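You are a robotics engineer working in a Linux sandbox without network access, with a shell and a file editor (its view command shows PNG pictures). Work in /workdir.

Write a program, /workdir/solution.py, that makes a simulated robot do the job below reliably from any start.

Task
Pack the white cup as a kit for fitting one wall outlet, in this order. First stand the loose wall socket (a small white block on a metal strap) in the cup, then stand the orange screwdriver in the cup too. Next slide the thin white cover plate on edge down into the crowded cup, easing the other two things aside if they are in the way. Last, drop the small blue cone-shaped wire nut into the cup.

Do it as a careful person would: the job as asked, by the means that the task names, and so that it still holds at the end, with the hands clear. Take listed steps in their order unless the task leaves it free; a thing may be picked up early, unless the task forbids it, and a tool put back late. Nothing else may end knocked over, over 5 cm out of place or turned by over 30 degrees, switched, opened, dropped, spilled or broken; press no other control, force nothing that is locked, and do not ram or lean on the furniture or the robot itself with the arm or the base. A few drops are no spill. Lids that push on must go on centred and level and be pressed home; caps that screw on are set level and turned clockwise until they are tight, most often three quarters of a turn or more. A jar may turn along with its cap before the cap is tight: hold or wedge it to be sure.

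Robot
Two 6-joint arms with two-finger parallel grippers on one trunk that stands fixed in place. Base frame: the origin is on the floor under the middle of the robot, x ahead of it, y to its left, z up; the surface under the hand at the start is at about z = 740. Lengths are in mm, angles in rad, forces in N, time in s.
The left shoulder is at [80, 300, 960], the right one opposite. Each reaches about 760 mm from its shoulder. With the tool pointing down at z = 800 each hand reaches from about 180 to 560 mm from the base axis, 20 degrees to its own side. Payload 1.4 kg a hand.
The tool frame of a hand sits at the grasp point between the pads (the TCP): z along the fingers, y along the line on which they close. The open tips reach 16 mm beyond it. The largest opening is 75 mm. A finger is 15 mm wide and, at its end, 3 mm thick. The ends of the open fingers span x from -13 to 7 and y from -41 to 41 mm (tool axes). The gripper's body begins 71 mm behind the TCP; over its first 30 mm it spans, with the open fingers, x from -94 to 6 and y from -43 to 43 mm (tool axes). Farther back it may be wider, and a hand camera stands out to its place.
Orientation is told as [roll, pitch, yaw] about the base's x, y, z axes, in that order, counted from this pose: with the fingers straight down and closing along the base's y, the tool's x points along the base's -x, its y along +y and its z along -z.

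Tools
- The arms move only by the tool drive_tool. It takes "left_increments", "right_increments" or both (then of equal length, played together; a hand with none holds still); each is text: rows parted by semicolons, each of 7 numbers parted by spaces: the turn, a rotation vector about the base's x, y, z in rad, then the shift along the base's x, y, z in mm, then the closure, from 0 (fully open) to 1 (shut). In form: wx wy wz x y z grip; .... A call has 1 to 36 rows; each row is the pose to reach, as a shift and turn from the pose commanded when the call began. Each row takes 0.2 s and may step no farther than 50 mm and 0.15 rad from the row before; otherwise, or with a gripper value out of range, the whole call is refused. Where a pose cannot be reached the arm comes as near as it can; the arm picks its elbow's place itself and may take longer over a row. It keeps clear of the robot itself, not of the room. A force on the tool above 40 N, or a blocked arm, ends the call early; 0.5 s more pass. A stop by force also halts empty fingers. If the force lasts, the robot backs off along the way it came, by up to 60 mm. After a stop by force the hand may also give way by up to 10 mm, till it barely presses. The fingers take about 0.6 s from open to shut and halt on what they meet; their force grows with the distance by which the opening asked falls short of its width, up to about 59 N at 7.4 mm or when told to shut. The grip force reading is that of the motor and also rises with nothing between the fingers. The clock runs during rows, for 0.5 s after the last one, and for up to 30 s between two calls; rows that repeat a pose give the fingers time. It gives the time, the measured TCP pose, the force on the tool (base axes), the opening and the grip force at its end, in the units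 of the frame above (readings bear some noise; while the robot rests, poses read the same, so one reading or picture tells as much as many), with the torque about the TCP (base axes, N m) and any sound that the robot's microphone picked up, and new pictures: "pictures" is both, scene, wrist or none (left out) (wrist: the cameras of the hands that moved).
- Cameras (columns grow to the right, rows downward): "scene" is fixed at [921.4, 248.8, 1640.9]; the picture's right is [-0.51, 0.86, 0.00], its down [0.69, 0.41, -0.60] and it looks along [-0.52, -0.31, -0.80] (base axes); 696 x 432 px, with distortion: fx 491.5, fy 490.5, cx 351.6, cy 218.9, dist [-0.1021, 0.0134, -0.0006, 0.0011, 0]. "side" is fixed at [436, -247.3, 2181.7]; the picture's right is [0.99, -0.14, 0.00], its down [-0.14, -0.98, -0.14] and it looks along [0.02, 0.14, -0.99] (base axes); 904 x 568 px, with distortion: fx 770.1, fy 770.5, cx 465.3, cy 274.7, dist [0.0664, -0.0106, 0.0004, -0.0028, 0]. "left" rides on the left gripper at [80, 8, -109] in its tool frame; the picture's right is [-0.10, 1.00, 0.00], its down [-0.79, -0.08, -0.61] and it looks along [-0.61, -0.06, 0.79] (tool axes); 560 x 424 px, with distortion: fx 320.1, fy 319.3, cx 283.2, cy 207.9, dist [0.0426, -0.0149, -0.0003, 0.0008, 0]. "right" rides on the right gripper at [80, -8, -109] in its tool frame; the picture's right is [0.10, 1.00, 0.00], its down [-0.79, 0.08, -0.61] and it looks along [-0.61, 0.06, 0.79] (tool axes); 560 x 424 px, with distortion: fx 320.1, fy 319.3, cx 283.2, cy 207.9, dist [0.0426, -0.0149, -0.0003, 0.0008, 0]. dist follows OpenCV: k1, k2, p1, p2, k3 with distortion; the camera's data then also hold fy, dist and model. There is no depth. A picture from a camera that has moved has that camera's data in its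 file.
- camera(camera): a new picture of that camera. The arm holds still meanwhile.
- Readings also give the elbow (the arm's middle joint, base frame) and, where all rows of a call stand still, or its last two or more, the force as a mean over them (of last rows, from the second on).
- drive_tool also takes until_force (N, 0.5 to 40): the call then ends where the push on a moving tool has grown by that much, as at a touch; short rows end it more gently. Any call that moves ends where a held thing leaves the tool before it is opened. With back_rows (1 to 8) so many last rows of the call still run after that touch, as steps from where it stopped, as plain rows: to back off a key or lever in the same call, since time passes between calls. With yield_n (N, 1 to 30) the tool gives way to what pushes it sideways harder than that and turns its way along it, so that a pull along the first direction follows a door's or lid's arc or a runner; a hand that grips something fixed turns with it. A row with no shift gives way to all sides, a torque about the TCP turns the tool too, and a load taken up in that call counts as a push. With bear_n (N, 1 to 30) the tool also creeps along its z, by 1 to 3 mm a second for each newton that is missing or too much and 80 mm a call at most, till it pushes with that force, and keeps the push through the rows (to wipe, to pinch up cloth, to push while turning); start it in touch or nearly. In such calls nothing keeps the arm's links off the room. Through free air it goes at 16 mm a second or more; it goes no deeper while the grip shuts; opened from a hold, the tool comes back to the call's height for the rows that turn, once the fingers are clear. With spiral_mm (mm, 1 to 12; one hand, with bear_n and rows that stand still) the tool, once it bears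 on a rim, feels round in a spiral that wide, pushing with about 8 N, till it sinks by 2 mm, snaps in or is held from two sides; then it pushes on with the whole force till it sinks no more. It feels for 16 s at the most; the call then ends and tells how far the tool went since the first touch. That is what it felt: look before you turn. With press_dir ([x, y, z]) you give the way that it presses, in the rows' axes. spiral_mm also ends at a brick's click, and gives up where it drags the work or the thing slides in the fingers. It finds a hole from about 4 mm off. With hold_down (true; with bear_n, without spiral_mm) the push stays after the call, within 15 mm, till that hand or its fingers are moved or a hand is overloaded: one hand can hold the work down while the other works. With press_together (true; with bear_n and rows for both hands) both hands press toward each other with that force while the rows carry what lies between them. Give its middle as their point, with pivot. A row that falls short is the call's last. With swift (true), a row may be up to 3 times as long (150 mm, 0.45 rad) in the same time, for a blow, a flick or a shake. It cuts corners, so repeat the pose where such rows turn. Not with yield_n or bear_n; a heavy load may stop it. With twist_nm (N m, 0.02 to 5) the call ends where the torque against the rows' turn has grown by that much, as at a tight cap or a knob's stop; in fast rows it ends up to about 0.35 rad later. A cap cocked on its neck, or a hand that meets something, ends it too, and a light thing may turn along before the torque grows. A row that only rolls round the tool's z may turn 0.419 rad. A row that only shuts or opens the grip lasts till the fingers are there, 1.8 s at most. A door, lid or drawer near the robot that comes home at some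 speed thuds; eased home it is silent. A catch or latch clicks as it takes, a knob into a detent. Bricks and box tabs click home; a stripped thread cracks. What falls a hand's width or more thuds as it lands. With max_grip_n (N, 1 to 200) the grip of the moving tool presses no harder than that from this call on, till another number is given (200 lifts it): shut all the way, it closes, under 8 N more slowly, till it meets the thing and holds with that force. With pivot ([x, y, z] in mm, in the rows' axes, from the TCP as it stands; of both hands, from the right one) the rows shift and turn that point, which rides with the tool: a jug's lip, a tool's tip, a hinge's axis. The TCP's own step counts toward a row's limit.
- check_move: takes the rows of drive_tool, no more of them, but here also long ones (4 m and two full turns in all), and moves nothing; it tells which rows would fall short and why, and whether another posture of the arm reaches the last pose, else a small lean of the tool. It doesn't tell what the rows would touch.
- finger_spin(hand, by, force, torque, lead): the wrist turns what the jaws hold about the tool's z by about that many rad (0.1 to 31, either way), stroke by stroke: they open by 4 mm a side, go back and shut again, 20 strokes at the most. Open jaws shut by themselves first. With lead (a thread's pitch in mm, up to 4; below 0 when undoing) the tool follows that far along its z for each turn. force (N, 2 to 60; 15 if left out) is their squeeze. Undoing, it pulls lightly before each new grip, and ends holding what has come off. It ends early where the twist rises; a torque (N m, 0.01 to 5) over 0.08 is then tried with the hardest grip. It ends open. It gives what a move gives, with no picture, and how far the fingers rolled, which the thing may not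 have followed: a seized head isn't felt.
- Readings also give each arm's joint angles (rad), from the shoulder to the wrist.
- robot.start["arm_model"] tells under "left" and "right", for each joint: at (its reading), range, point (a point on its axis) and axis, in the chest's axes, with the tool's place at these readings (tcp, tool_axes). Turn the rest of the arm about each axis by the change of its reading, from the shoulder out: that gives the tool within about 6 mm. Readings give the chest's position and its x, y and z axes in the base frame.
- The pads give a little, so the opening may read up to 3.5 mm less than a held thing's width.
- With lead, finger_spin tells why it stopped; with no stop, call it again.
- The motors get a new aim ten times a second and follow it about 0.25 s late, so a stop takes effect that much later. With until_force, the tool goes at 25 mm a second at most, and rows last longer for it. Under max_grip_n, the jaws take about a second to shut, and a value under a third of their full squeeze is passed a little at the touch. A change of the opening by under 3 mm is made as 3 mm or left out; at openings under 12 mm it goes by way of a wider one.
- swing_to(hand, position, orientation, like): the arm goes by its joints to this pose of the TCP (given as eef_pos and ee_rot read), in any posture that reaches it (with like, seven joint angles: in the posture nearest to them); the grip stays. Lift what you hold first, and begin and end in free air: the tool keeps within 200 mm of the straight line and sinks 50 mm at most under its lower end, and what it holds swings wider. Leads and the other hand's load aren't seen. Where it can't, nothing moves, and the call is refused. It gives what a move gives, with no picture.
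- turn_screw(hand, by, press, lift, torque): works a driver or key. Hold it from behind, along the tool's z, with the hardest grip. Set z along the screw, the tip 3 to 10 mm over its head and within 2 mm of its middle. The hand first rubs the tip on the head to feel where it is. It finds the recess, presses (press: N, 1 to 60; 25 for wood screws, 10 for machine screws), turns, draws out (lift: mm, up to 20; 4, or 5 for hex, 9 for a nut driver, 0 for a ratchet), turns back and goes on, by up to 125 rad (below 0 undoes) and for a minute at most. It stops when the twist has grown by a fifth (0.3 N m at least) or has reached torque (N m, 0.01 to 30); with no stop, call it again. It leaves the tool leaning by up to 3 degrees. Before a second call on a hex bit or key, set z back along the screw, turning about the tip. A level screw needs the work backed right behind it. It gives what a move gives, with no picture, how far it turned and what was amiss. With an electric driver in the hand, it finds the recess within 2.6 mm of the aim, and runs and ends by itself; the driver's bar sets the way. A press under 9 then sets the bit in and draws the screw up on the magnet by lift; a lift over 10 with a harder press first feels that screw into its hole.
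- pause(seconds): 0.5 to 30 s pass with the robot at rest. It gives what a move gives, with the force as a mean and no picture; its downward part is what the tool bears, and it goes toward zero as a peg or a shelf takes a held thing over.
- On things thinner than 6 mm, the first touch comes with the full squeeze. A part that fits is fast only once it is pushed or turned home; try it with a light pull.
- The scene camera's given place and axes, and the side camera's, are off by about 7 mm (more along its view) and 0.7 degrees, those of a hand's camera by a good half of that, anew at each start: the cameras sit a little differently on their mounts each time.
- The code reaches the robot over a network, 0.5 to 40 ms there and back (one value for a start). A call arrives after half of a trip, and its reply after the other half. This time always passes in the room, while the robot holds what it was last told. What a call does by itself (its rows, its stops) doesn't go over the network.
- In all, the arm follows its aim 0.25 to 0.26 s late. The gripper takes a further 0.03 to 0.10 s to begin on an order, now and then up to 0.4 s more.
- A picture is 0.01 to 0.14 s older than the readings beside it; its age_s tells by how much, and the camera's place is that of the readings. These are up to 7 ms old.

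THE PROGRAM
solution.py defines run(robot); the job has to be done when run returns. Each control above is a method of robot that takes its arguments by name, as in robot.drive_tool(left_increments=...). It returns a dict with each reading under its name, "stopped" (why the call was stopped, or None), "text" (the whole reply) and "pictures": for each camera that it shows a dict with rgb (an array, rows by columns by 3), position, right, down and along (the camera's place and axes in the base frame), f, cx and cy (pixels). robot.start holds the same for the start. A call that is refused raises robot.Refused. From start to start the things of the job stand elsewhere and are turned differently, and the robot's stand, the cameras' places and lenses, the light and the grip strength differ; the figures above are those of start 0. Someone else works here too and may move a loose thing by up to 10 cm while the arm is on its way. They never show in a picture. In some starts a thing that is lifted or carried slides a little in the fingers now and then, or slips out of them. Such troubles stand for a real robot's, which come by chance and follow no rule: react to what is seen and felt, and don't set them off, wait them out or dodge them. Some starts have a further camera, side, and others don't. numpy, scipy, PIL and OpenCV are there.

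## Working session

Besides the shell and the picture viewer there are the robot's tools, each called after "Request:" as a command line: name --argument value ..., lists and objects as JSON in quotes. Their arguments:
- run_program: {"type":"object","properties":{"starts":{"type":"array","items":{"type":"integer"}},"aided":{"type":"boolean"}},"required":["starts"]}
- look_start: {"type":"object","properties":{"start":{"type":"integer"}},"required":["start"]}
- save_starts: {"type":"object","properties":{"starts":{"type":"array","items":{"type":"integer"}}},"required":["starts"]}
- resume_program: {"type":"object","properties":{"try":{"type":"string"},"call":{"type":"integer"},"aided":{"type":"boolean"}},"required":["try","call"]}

Start 0 reads:
clock: 0.0
left_eef_pos: [396.6, 301.5, 885.2]
left_ee_rot: [-0.002, 0.0, 0.0]
left_ft_force: [0.5, -0.4, 0.6]
left_moment: [0.03, 0.0, 0.01]
left_opening: 75.1
left_finger_force: 0.2
left_joint angles: [-0.003, 0.464, 0.0, 1.628, 1.049, 1.569, -0.005]
left_elbow: [197.9, 301.1, 1196.0]
right_eef_pos: [393.2, -299.2, 884.1]
right_ee_rot: [-0.007, 0.015, 0.009]
right_ft_force: [-0.2, 0.6, 0.2]
right_moment: [-0.03, -0.02, 0.0]
right_opening: 75.1
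right_finger_force: 0.0
right_joint angles: [0.005, 0.469, 0.0, 1.63, 1.058, 1.578, -0.003]
right_elbow: [199.1, -299.1, 1196.0]
chest position: [0.1, 0.2, 960.1]
chest axes: [[1.0, 0.0, 0.0], [0.0, 1.0, 0.0], [0.0, 0.0, 1.0]]
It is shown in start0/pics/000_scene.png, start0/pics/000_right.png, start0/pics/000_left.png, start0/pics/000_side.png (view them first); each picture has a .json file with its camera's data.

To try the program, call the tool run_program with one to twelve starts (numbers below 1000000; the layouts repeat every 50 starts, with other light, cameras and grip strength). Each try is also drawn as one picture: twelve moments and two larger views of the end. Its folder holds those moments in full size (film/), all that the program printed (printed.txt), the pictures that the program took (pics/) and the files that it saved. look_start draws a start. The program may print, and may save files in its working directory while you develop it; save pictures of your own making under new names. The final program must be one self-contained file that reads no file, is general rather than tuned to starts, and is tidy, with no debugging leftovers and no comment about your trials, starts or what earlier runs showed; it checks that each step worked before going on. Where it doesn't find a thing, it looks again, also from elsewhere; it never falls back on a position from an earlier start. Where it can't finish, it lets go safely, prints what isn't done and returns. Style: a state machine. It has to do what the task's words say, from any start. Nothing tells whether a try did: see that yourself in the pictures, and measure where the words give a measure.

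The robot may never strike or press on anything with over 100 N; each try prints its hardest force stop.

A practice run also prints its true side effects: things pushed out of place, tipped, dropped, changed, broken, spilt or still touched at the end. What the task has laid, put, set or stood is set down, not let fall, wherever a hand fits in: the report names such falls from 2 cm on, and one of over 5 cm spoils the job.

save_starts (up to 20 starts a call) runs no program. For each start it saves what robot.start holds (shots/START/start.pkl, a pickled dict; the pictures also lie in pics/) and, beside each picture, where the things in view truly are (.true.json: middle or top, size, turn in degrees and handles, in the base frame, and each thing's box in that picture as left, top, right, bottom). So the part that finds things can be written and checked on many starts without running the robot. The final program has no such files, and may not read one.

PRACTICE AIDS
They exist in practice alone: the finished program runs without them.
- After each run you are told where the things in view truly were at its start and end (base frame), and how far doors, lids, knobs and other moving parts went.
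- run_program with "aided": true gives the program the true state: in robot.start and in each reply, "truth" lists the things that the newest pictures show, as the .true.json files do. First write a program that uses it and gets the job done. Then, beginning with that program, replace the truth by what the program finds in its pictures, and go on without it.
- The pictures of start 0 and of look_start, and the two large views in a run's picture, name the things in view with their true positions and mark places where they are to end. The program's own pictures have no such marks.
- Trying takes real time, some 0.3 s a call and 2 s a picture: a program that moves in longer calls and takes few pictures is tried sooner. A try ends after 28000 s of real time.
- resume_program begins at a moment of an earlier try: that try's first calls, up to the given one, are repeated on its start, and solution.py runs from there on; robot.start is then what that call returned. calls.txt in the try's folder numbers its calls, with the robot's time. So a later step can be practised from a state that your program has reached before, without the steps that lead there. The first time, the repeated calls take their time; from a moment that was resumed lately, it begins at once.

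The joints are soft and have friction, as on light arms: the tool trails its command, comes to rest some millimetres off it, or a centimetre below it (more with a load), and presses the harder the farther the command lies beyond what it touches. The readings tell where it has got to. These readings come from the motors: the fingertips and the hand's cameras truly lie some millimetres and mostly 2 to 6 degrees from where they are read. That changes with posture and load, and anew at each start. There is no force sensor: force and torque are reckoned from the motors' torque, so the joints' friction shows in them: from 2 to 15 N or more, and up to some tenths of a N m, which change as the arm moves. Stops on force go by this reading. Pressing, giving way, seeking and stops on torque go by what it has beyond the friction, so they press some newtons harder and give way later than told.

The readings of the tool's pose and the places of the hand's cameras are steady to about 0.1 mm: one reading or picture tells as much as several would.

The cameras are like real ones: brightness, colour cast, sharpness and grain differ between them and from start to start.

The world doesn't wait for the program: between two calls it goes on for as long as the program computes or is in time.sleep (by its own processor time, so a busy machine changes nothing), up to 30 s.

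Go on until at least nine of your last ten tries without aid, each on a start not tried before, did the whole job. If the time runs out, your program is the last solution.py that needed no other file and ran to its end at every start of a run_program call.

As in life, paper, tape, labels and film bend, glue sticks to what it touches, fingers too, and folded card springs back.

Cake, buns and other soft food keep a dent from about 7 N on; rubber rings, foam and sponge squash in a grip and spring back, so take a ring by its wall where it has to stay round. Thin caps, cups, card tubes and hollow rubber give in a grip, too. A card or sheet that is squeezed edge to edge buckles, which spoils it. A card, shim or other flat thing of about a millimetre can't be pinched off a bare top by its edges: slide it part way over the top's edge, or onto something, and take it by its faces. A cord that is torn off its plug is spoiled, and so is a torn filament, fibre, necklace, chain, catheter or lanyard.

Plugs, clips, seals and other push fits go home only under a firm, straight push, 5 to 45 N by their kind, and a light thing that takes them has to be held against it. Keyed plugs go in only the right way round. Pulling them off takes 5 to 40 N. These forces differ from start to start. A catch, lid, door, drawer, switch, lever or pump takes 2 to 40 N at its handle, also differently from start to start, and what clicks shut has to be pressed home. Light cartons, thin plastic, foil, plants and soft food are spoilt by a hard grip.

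```bash
cd /workdir; ls -laR . | head -60; for f in start0/pics/*.json; do echo $f; cat $f; echo; done; nproc; free -g; python3 -c "import cv2, scipy, numpy; print(cv2.__version__, scipy.__version__, numpy.__version__)"; pip list 2>/dev/null
```

```text
.:
total 16
drwxr-xr-x  4 agent agent 4096 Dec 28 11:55 .
drwxr-xr-x 22 root  root  4096 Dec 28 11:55 ..
drwxr-xr-x  2 agent agent 4096 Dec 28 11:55 pics
drwxr-xr-x  3 agent agent 4096 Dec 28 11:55 start0

./pics:
total 8
drwxr-xr-x 2 agent agent 4096 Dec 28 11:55 .
drwxr-xr-x 4 agent agent 4096 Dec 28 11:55 ..

./start0:
total 12
drwxr-xr-x 3 agent agent 4096 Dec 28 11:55 .
drwxr-xr-x 4 agent agent 4096 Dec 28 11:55 ..
drwxr-xr-x 2 agent agent 4096 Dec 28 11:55 pics

./start0/pics:
total 1560
drwxr-xr-x 2 agent agent   4096 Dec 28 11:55 .
drwxr-xr-x 3 agent agent   4096 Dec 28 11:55 ..
-rw-r--r-- 1 agent agent    274 Jan  1  1970 000_left.json
-rw-r--r-- 1 agent agent 240346 Jan  1  1970 000_left.png
-rw-r--r-- 1 agent agent    275 Jan  1  1970 000_right.json
-rw-r--r-- 1 agent agent 333658 Jan  1  1970 000_right.png
-rw-r--r-- 1 agent agent    272 Jan  1  1970 000_scene.json
-rw-r--r-- 1 agent agent 386812 Jan  1  1970 000_scene.png
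-rw-r--r-- 1 agent agent    271 Jan  1  1970 000_side.json
-rw-r--r-- 1 agent agent 602791 Jan  1  1970 000_side.png
start0/pics/000_left.json
{"position": [316.4, 308.5, 995.4], "right": [0.0979, 0.9952, -0.001], "down": [0.7878, -0.0769, 0.6111], "along": [0.608, -0.0607, -0.7916], "f": 320.1, "cx": 283.2, "cy": 207.9, "fy": 319.3, "dist": [0.0426, -0.0149, -0.0003, 0.0008, 0], "model": "radial", "age_s": 0.094}
start0/pics/000_right.json
{"position": [315.6, -306.3, 994.8], "right": [-0.1077, 0.9942, -0.004], "down": [0.7964, 0.0887, 0.5982], "along": [0.5951, 0.0612, -0.8013], "f": 320.1, "cx": 283.2, "cy": 207.9, "fy": 319.3, "dist": [0.0426, -0.0149, -0.0003, 0.0008, 0], "model": "radial", "age_s": 0.095}
start0/pics/000_scene.json
{"position": [921.4, 248.8, 1640.9], "right": [-0.508, 0.8614, 0.0], "down": [0.6875, 0.4054, -0.6025], "along": [-0.519, -0.306, -0.7981], "f": 491.5, "cx": 351.6, "cy": 218.9, "fy": 490.5, "dist": [-0.1021, 0.0134, -0.0006, 0.0011, 0], "model": "radial", "age_s": 0.097}
start0/pics/000_side.json
{"position": [436.0, -247.3, 2181.7], "right": [0.99, -0.1413, 0.0], "down": [-0.1399, -0.9801, -0.141], "along": [0.0199, 0.1396, -0.99], "f": 770.1, "cx": 465.3, "cy": 274.7, "fy": 770.5, "dist": [0.0664, -0.0106, 0.0004, -0.0028, 0], "model": "radial", "age_s": 0.093}
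2
               total        used        free      shared  buff/cache   available
Mem:               3           0           3           0           0           3
Swap:              0           0           0
4.12.0 1.16.1 2.3.5
```

View /workdir/start0/pics/000_scene.png

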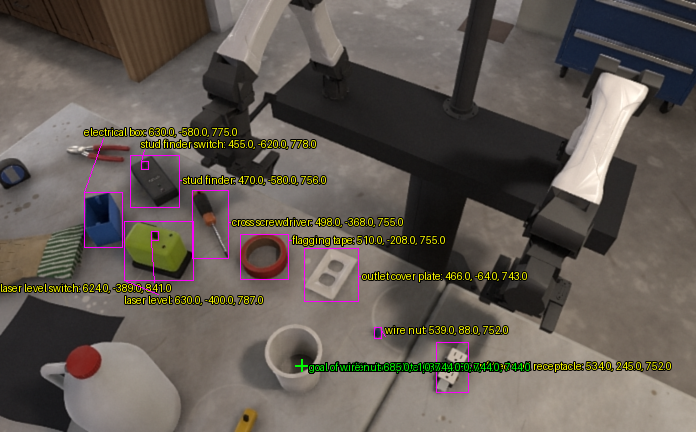

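View /workdir/start0/pics/000_right.png

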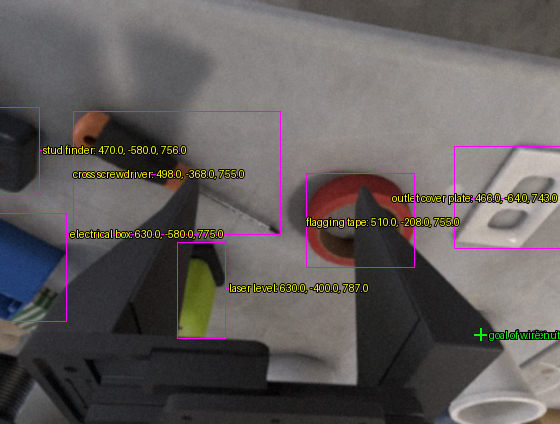

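View /workdir/start0/pics/000_left.png

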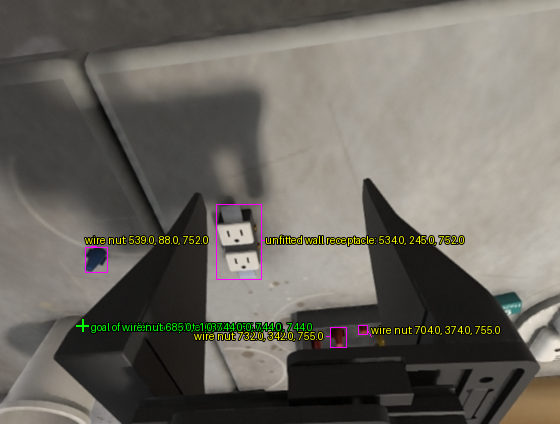

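View /workdir/start0/pics/000_side.png

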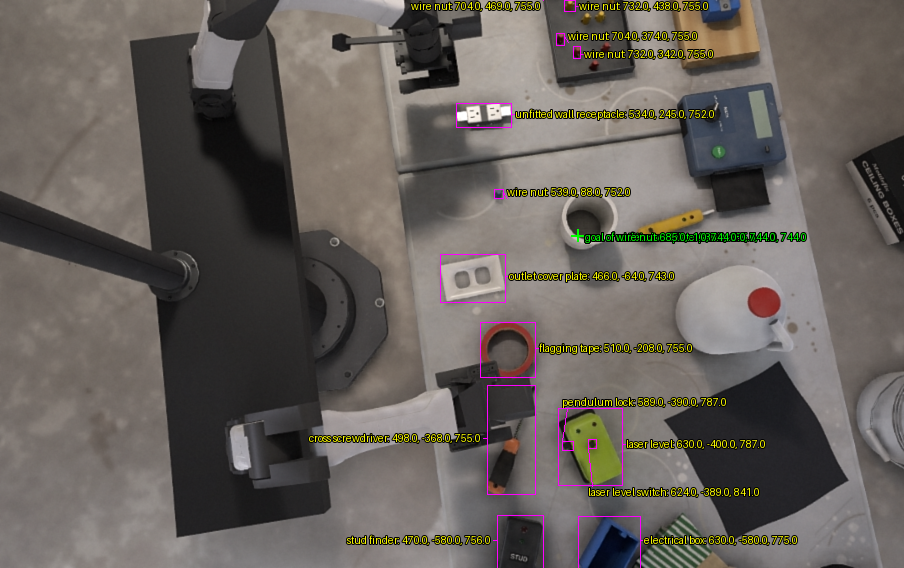

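Request:
save_starts --starts '[0,1,2,3,4,5,6,7,8,9,10,11,12,13,14,15,16,17,18,19]'

```text
shots/0: start.pkl, pics/000_scene.true.json, pics/000_right.true.json, pics/000_left.true.json, pics/000_side.true.json
shots/1: start.pkl, pics/000_scene.true.json, pics/000_right.true.json, pics/000_left.true.json, pics/000_side.true.json
shots/2: start.pkl, pics/000_scene.true.json, pics/000_right.true.json, pics/000_left.true.json, pics/000_side.true.json
shots/3: start.pkl, pics/000_scene.true.json, pics/000_right.true.json, pics/000_left.true.json, pics/000_side.true.json
shots/4: start.pkl, pics/000_scene.true.json, pics/000_right.true.json, pics/000_left.true.json, pics/000_side.true.json
shots/5: start.pkl, pics/000_scene.true.json, pics/000_right.true.json, pics/000_left.true.json, pics/000_side.true.json
shots/6: start.pkl, pics/000_scene.true.json, pics/000_right.true.json, pics/000_left.true.json, pics/000_side.true.json
shots/7: start.pkl, pics/000_scene.true.json, pics/000_right.true.json, pics/000_left.true.json, pics/000_side.true.json
shots/8: start.pkl, pics/000_scene.true.json, pics/000_right.true.json, pics/000_left.true.json, pics/000_side.true.json
shots/9: start.pkl, pics/000_scene.true.json, pics/000_right.true.json, pics/000_left.true.json, pics/000_side.true.json
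shots/10: start.pkl, pics/000_scene.true.json, pics/000_right.true.json, pics/000_left.true.json, pics/000_side.true.json
shots/11: start.pkl, pics/000_scene.true.json, pics/000_right.true.json, pics/000_left.true.json, pics/000_side.true.json
shots/12: start.pkl, pics/000_scene.true.json, pics/000_right.true.json, pics/000_left.true.json, pics/000_side.true.json
shots/13: start.pkl, pics/000_scene.true.json, pics/000_right.true.json, pics/000_left.true.json, pics/000_side.true.json
shots/14: start.pkl, pics/000_scene.true.json, pics/000_right.true.json, pics/000_left.true.json, pics/000_side.true.json
shots/15: start.pkl, pics/000_scene.true.json, pics/000_right.true.json, pics/000_left.true.json, pics/000_side.true.json
shots/16: start.pkl, pics/000_scene.true.json, pics/000_right.true.json, pics/000_left.true.json, pics/000_side.true.json
shots/17: start.pkl, pics/000_scene.true.json, pics/000_right.true.json, pics/000_left.true.json, pics/000_side.true.json
shots/18: start.pkl, pics/000_scene.true.json, pics/000_right.true.json, pics/000_left.true.json, pics/000_side.true.json
shots/19: start.pkl, pics/000_scene.true.json, pics/000_right.true.json, pics/000_left.true.json, pics/000_side.true.json
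```

```bash
cd /workdir; ls shots/0 shots/0/pics; cat shots/0/pics/000_side.true.json; echo; python3 -c "
import pickle
s=pickle.load(open('shots/0/start.pkl','rb'))
for k,v in s.items():
    if k=='pictures':
        for c,p in v.items(): print(c,{a:(b if a!='rgb' else b.shape) for a,b in p.items()})
    else: print(k,':',v)
"
```

```text
shots/0:
pics
start.pkl

shots/0/pics:
000_left.json
000_left.png
000_left.true.json
000_right.json
000_right.png
000_right.true.json
000_scene.json
000_scene.png
000_scene.true.json
000_side.json
000_side.png
000_side.true.json
{"time_s": 0.0, "things": [{"name": "unfitted wall receptacle", "centre": [534.0, 245.0, 752.0], "size": [33.0, 104.0, 25.0], "yaw": 89.0, "tilt": 0, "foot_top_z": [740.0, 765.0], "box": [456, 103, 511, 127]}, {"name": "wash cup", "top": [685.0, -1.0, 744.0], "size": [55.0, 55.0], "yaw": -170.0}, {"name": "cross screwdriver", "centre": [498.0, -368.0, 755.0], "size": [204.0, 34.0, 31.0], "yaw": 60.0, "tilt": 0, "foot_top_z": [740.0, 771.0], "handles": [[470.0, -417.0, 755.0]], "box": [487, 385, 535, 494]}, {"name": "outlet cover plate", "centre": [466.0, -64.0, 743.0], "size": [70.0, 114.0, 6.0], "yaw": -87.0, "tilt": 0, "foot_top_z": [740.0, 746.0], "box": [440, 254, 505, 302]}, {"name": "wire nut", "centre": [539.0, 88.0, 752.0], "size": [20.0, 15.0, 25.0], "yaw": -148.0, "tilt": 0, "foot_top_z": [740.0, 765.0], "box": [494, 189, 503, 198]}, {"name": "flagging tape", "centre": [510.0, -208.0, 755.0], "size": [100.0, 100.0, 30.0], "yaw": -90.0, "tilt": 0, "foot_top_z": [740.0, 770.0], "box": [480, 322, 535, 377]}, {"name": "pendulum lock", "centre": [589.0, -390.0, 787.0], "handles": [[584.0, -392.0, 786.0]], "moves": "turns", "axis": [-0.26, 0.97, 0.0], "pivot": [595.0, -389.0, 790.0], "now": -0.0, "shut_open":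 [0.0, 44.0], "box": [562, 441, 573, 450]}, {"name": "laser level switch", "centre": [624.0, -389.0, 841.0], "handles": [[623.0, -390.0, 846.0]], "moves": "turns", "axis": [-0.26, 0.97, 0.0], "pivot": [627.0, -388.0, 835.0], "now": -0.0, "shut_open": [0.0, 44.0], "box": [588, 439, 596, 448]}, {"name": "laser level", "centre": [630.0, -400.0, 787.0], "size": [120.0, 70.0, 95.0], "yaw": -75.0, "tilt": 0, "foot_top_z": [740.0, 835.0], "box": [558, 408, 622, 485]}, {"name": "stud finder", "centre": [470.0, -580.0, 756.0], "size": [150.0, 64.0, 32.0], "yaw": 70.0, "tilt": 0, "foot_top_z": [740.0, 772.0], "box": [497, 515, 543, 569]}, {"name": "wire nut", "centre": [704.0, 374.0, 755.0], "size": [20.0, 15.0, 25.0], "yaw": -97.0, "tilt": 0, "foot_top_z": [743.0, 768.0], "box": [556, 33, 564, 45]}, {"name": "stud finder switch", "centre": [455.0, -620.0, 778.0], "handles": [[455.0, -622.0, 782.0]], "moves": "turns", "axis": [-0.94, 0.34, 0.0], "pivot": [456.0, -618.0, 772.0], "now": -0.0, "shut_open": [0.0, 44.0]}, {"name": "wire nut", "centre": [732.0, 342.0, 755.0], "size": [20.0, 15.0, 25.0], "yaw": -87.0, "tilt": 0, "foot_top_z": [743.0, 768.0], "box": [573, 46, 580, 58]}, {"name": "wire nut", "centre": [704.0, 469.0, 755.0], "size": [20.0, 15.0, 25.0], "yaw": -180.0, "tilt": 0, "foot_top_z": [743.0, 768.0], "box": [547, -14, 557, -2]}, {"name": "wire nut", "centre": [732.0, 438.0, 755.0], "size": [20.0, 15.0, 25.0], "yaw": -175.0, "tilt": 0, "foot_top_z": [743.0, 768.0], "box": [564, 0, 575, 11]}, {"name": "electrical box", "centre": [630.0, -580.0, 775.0], "size": [58.0, 95.0, 70.0], "yaw": -40.0, "tilt": 0, "foot_top_z": [740.0, 810.0], "box": [578, 516, 640, 570]}]}
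stopped : None
text : clock: 0.0
left_eef_pos: [396.6, 301.5, 885.2]
left_ee_rot: [-0.002, 0.0, 0.0]
left_ft_force: [0.5, -0.4, 0.6]
left_moment: [0.03, 0.0, 0.01]
left_opening: 75.1
left_finger_force: 0.2
left_joint angles: [-0.003, 0.464, 0.0, 1.628, 1.049, 1.569, -0.005]
left_elbow: [197.9, 301.1, 1196.0]
right_eef_pos: [393.2, -299.2, 884.1]
right_ee_rot: [-0.007, 0.015, 0.009]
right_ft_force: [-0.2, 0.6, 0.2]
right_moment: [-0.03, -0.02, 0.0]
right_opening: 75.1
right_finger_force: 0.0
right_joint angles: [0.005, 0.469, 0.0, 1.63, 1.058, 1.578, -0.003]
right_elbow: [199.1, -299.1, 1196.0]
chest position: [0.1, 0.2, 960.1]
chest axes: [[1.0, 0.0, 0.0], [0.0, 1.0, 0.0], [0.0, 0.0, 1.0]]
clock : 0.0
left_eef_pos : [396.6, 301.5, 885.2]
left_ee_rot : [-0.002, 0.0, 0.0]
left_ft_force : [0.5, -0.4, 0.6]
left_moment : [0.03, 0.0, 0.01]
left_opening : 75.1
left_finger_force : 0.2
left_joint angles : [-0.003, 0.464, 0.0, 1.628, 1.049, 1.569, -0.005]
left_elbow : [197.9, 301.1, 1196.0]
right_eef_pos : [393.2, -299.2, 884.1]
right_ee_rot : [-0.007, 0.015, 0.009]
right_ft_force : [-0.2, 0.6, 0.2]
right_moment : [-0.03, -0.02, 0.0]
right_opening : 75.1
right_finger_force : 0.0
right_joint angles : [0.005, 0.469, 0.0, 1.63, 1.058, 1.578, -0.003]
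right_elbow : [199.1, -299.1, 1196.0]
chest position : [0.1, 0.2, 960.1]
chest axes : [[1.0, 0.0, 0.0], [0.0, 1.0, 0.0], [0.0, 0.0, 1.0]]
scene {'position': array([ 921.4,  248.8, 1640.9]), 'right': array([-0.508 ,  0.8614,  0.    ]), 'down': array([ 0.6875,  0.4054, -0.6025]), 'along': array([-0.519 , -0.306 , -0.7981]), 'f': 491.5, 'cx': 351.6, 'cy': 218.9, 'fy': 490.5, 'dist': array([-0.1021,  0.0134, -0.0006,  0.0011,  0.    ]), 'model': 'radial', 'age_s': 0.097, 'rgb': (432, 696, 3)}
right {'position': array([ 315.6, -306.3,  994.8]), 'right': array([-0.1077,  0.9942, -0.004 ]), 'down': array([0.7964, 0.0887, 0.5982]), 'along': array([ 0.5951,  0.0612, -0.8013]), 'f': 320.1, 'cx': 283.2, 'cy': 207.9, 'fy': 319.3, 'dist': array([ 0.0426, -0.0149, -0.0003,  0.0008,  0.    ]), 'model': 'radial', 'age_s': 0.095, 'rgb': (424, 560, 3)}
left {'position': array([316.4, 308.5, 995.4]), 'right': array([ 0.0979,  0.9952, -0.001 ]), 'down': array([ 0.7878, -0.0769,  0.6111]), 'along': array([ 0.608 , -0.0607, -0.7916]), 'f': 320.1, 'cx': 283.2, 'cy': 207.9, 'fy': 319.3, 'dist': array([ 0.0426, -0.0149, -0.0003,  0.0008,  0.    ]), 'model': 'radial', 'age_s': 0.094, 'rgb': (424, 560, 3)}
side {'position': array([ 436. , -247.3, 2181.7]), 'right': array([ 0.99  , -0.1413,  0.    ]), 'down': array([-0.1399, -0.9801, -0.141 ]), 'along': array([ 0.0199,  0.1396, -0.99  ]), 'f': 770.1, 'cx': 465.3, 'cy': 274.7, 'fy': 770.5, 'dist': array([ 0.0664, -0.0106,  0.0004, -0.0028,  0.    ]), 'model': 'radial', 'age_s': 0.093, 'rgb': (568, 904, 3)}
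arm_model : {'left': {'at': [-0.00419, 0.46513, 0.0, 1.62804, 1.04877, 1.5694, -0.00489], 'range': [[-2.58309, 3.01942], [-1.53589, 2.05949], [0.0, 0.0], [0.03491, 3.05433], [-1.53589, 1.53589], [0.03491, 3.10669], [-2.05949, 2.05949]], 'point': [[60.0, 300.0, -40.9], [80.0, 300.1, 0.0], [80.0, 300.1, 0.0], [198.4, 300.6, 236.0], [440.7, 301.6, 165.7], [480.1, 301.8, 91.7], [440.6, 301.6, 56.4]], 'axis': [[0.0, 0.0, -1.0], [-0.0042, 1.0, 0.0], [0.0, 0.0, 0.0], [-0.0042, 1.0, 0.0], [-0.0042, 1.0, 0.0], [1.0, 0.0042, -0.0003], [0.0003, 0.0014, 1.0]], 'slides': [False, False, False, False, False, False, False], 'tcp': [396.6, 301.4, -74.6], 'tool_axes': [[-1.0, 0.0006, 0.0003], [0.0006, 1.0, -0.0014], [-0.0003, -0.0014, -1.0]]}, 'right': {'at': [0.00593, 0.4688, 0.0, 1.63049, 1.05802, 1.57725, -0.00349], 'range': [[-2.58309, 3.01942], [-1.53589, 2.05949], [0.0, 0.0], [0.03491, 3.05433], [-1.53589, 1.53589], [0.03491, 3.10669], [-2.05949, 2.05949]], 'point': [[60.0, -300.0, -40.9], [80.0, -299.9, 0.0], [80.0, -299.9, 0.0], [199.3, -299.2, 235.5], [441.1, -297.7, 163.8], [479.4, -297.5, 89.2], [439.4, -298.0, 54.5]], 'axis': [[0.0, 0.0, 1.0], [-0.0059, 1.0, 0.0], [0.0, 0.0, 0.0], [-0.0059, 1.0, 0.0], [-0.0059, 1.0, 0.0], [-0.9999, -0.0059, 0.0157], [-0.0157, -0.0065, -0.9999]], 'slides': [False, False, False, False, False, False, False], 'tcp': [393.3, -299.3, -75.8], 'tool_axes': [[-0.9998, -0.0093, 0.0157], [-0.0094, 0.9999, -0.0064], [-0.0157, -0.0065, -0.9999]]}}
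```

Request:
save_starts --starts '[20,21,22,23,24,25,26,27,28,29,30,31,32,33,34,35,36,37,38,39]'

```text
shots/20: start.pkl, pics/000_scene.true.json, pics/000_right.true.json, pics/000_left.true.json, pics/000_side.true.json
shots/21: start.pkl, pics/000_scene.true.json, pics/000_right.true.json, pics/000_left.true.json, pics/000_side.true.json
shots/22: start.pkl, pics/000_scene.true.json, pics/000_right.true.json, pics/000_left.true.json, pics/000_side.true.json
shots/23: start.pkl, pics/000_scene.true.json, pics/000_right.true.json, pics/000_left.true.json, pics/000_side.true.json
shots/24: start.pkl, pics/000_scene.true.json, pics/000_right.true.json, pics/000_left.true.json, pics/000_side.true.json
shots/25: start.pkl, pics/000_scene.true.json, pics/000_right.true.json, pics/000_left.true.json, pics/000_side.true.json
shots/26: start.pkl, pics/000_scene.true.json, pics/000_right.true.json, pics/000_left.true.json, pics/000_side.true.json
shots/27: start.pkl, pics/000_scene.true.json, pics/000_right.true.json, pics/000_left.true.json, pics/000_side.true.json
shots/28: start.pkl, pics/000_scene.true.json, pics/000_right.true.json, pics/000_left.true.json, pics/000_side.true.json
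shots/29: start.pkl, pics/000_scene.true.json, pics/000_right.true.json, pics/000_left.true.json, pics/000_side.true.json
shots/30: start.pkl, pics/000_scene.true.json, pics/000_right.true.json, pics/000_left.true.json, pics/000_side.true.json
shots/31: start.pkl, pics/000_scene.true.json, pics/000_right.true.json, pics/000_left.true.json, pics/000_side.true.json
shots/32: start.pkl, pics/000_scene.true.json, pics/000_right.true.json, pics/000_left.true.json, pics/000_side.true.json
shots/33: start.pkl, pics/000_scene.true.json, pics/000_right.true.json, pics/000_left.true.json, pics/000_side.true.json
shots/34: start.pkl, pics/000_scene.true.json, pics/000_right.true.json, pics/000_left.true.json, pics/000_side.true.json
shots/35: start.pkl, pics/000_scene.true.json, pics/000_right.true.json, pics/000_left.true.json, pics/000_side.true.json
shots/36: start.pkl, pics/000_scene.true.json, pics/000_right.true.json, pics/000_left.true.json, pics/000_side.true.json
shots/37: start.pkl, pics/000_scene.true.json, pics/000_right.true.json, pics/000_left.true.json, pics/000_side.true.json
shots/38: start.pkl, pics/000_scene.true.json, pics/000_right.true.json, pics/000_left.true.json, pics/000_side.true.json
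shots/39: start.pkl, pics/000_scene.true.json, pics/000_right.true.json, pics/000_left.true.json, pics/000_side.true.json
```

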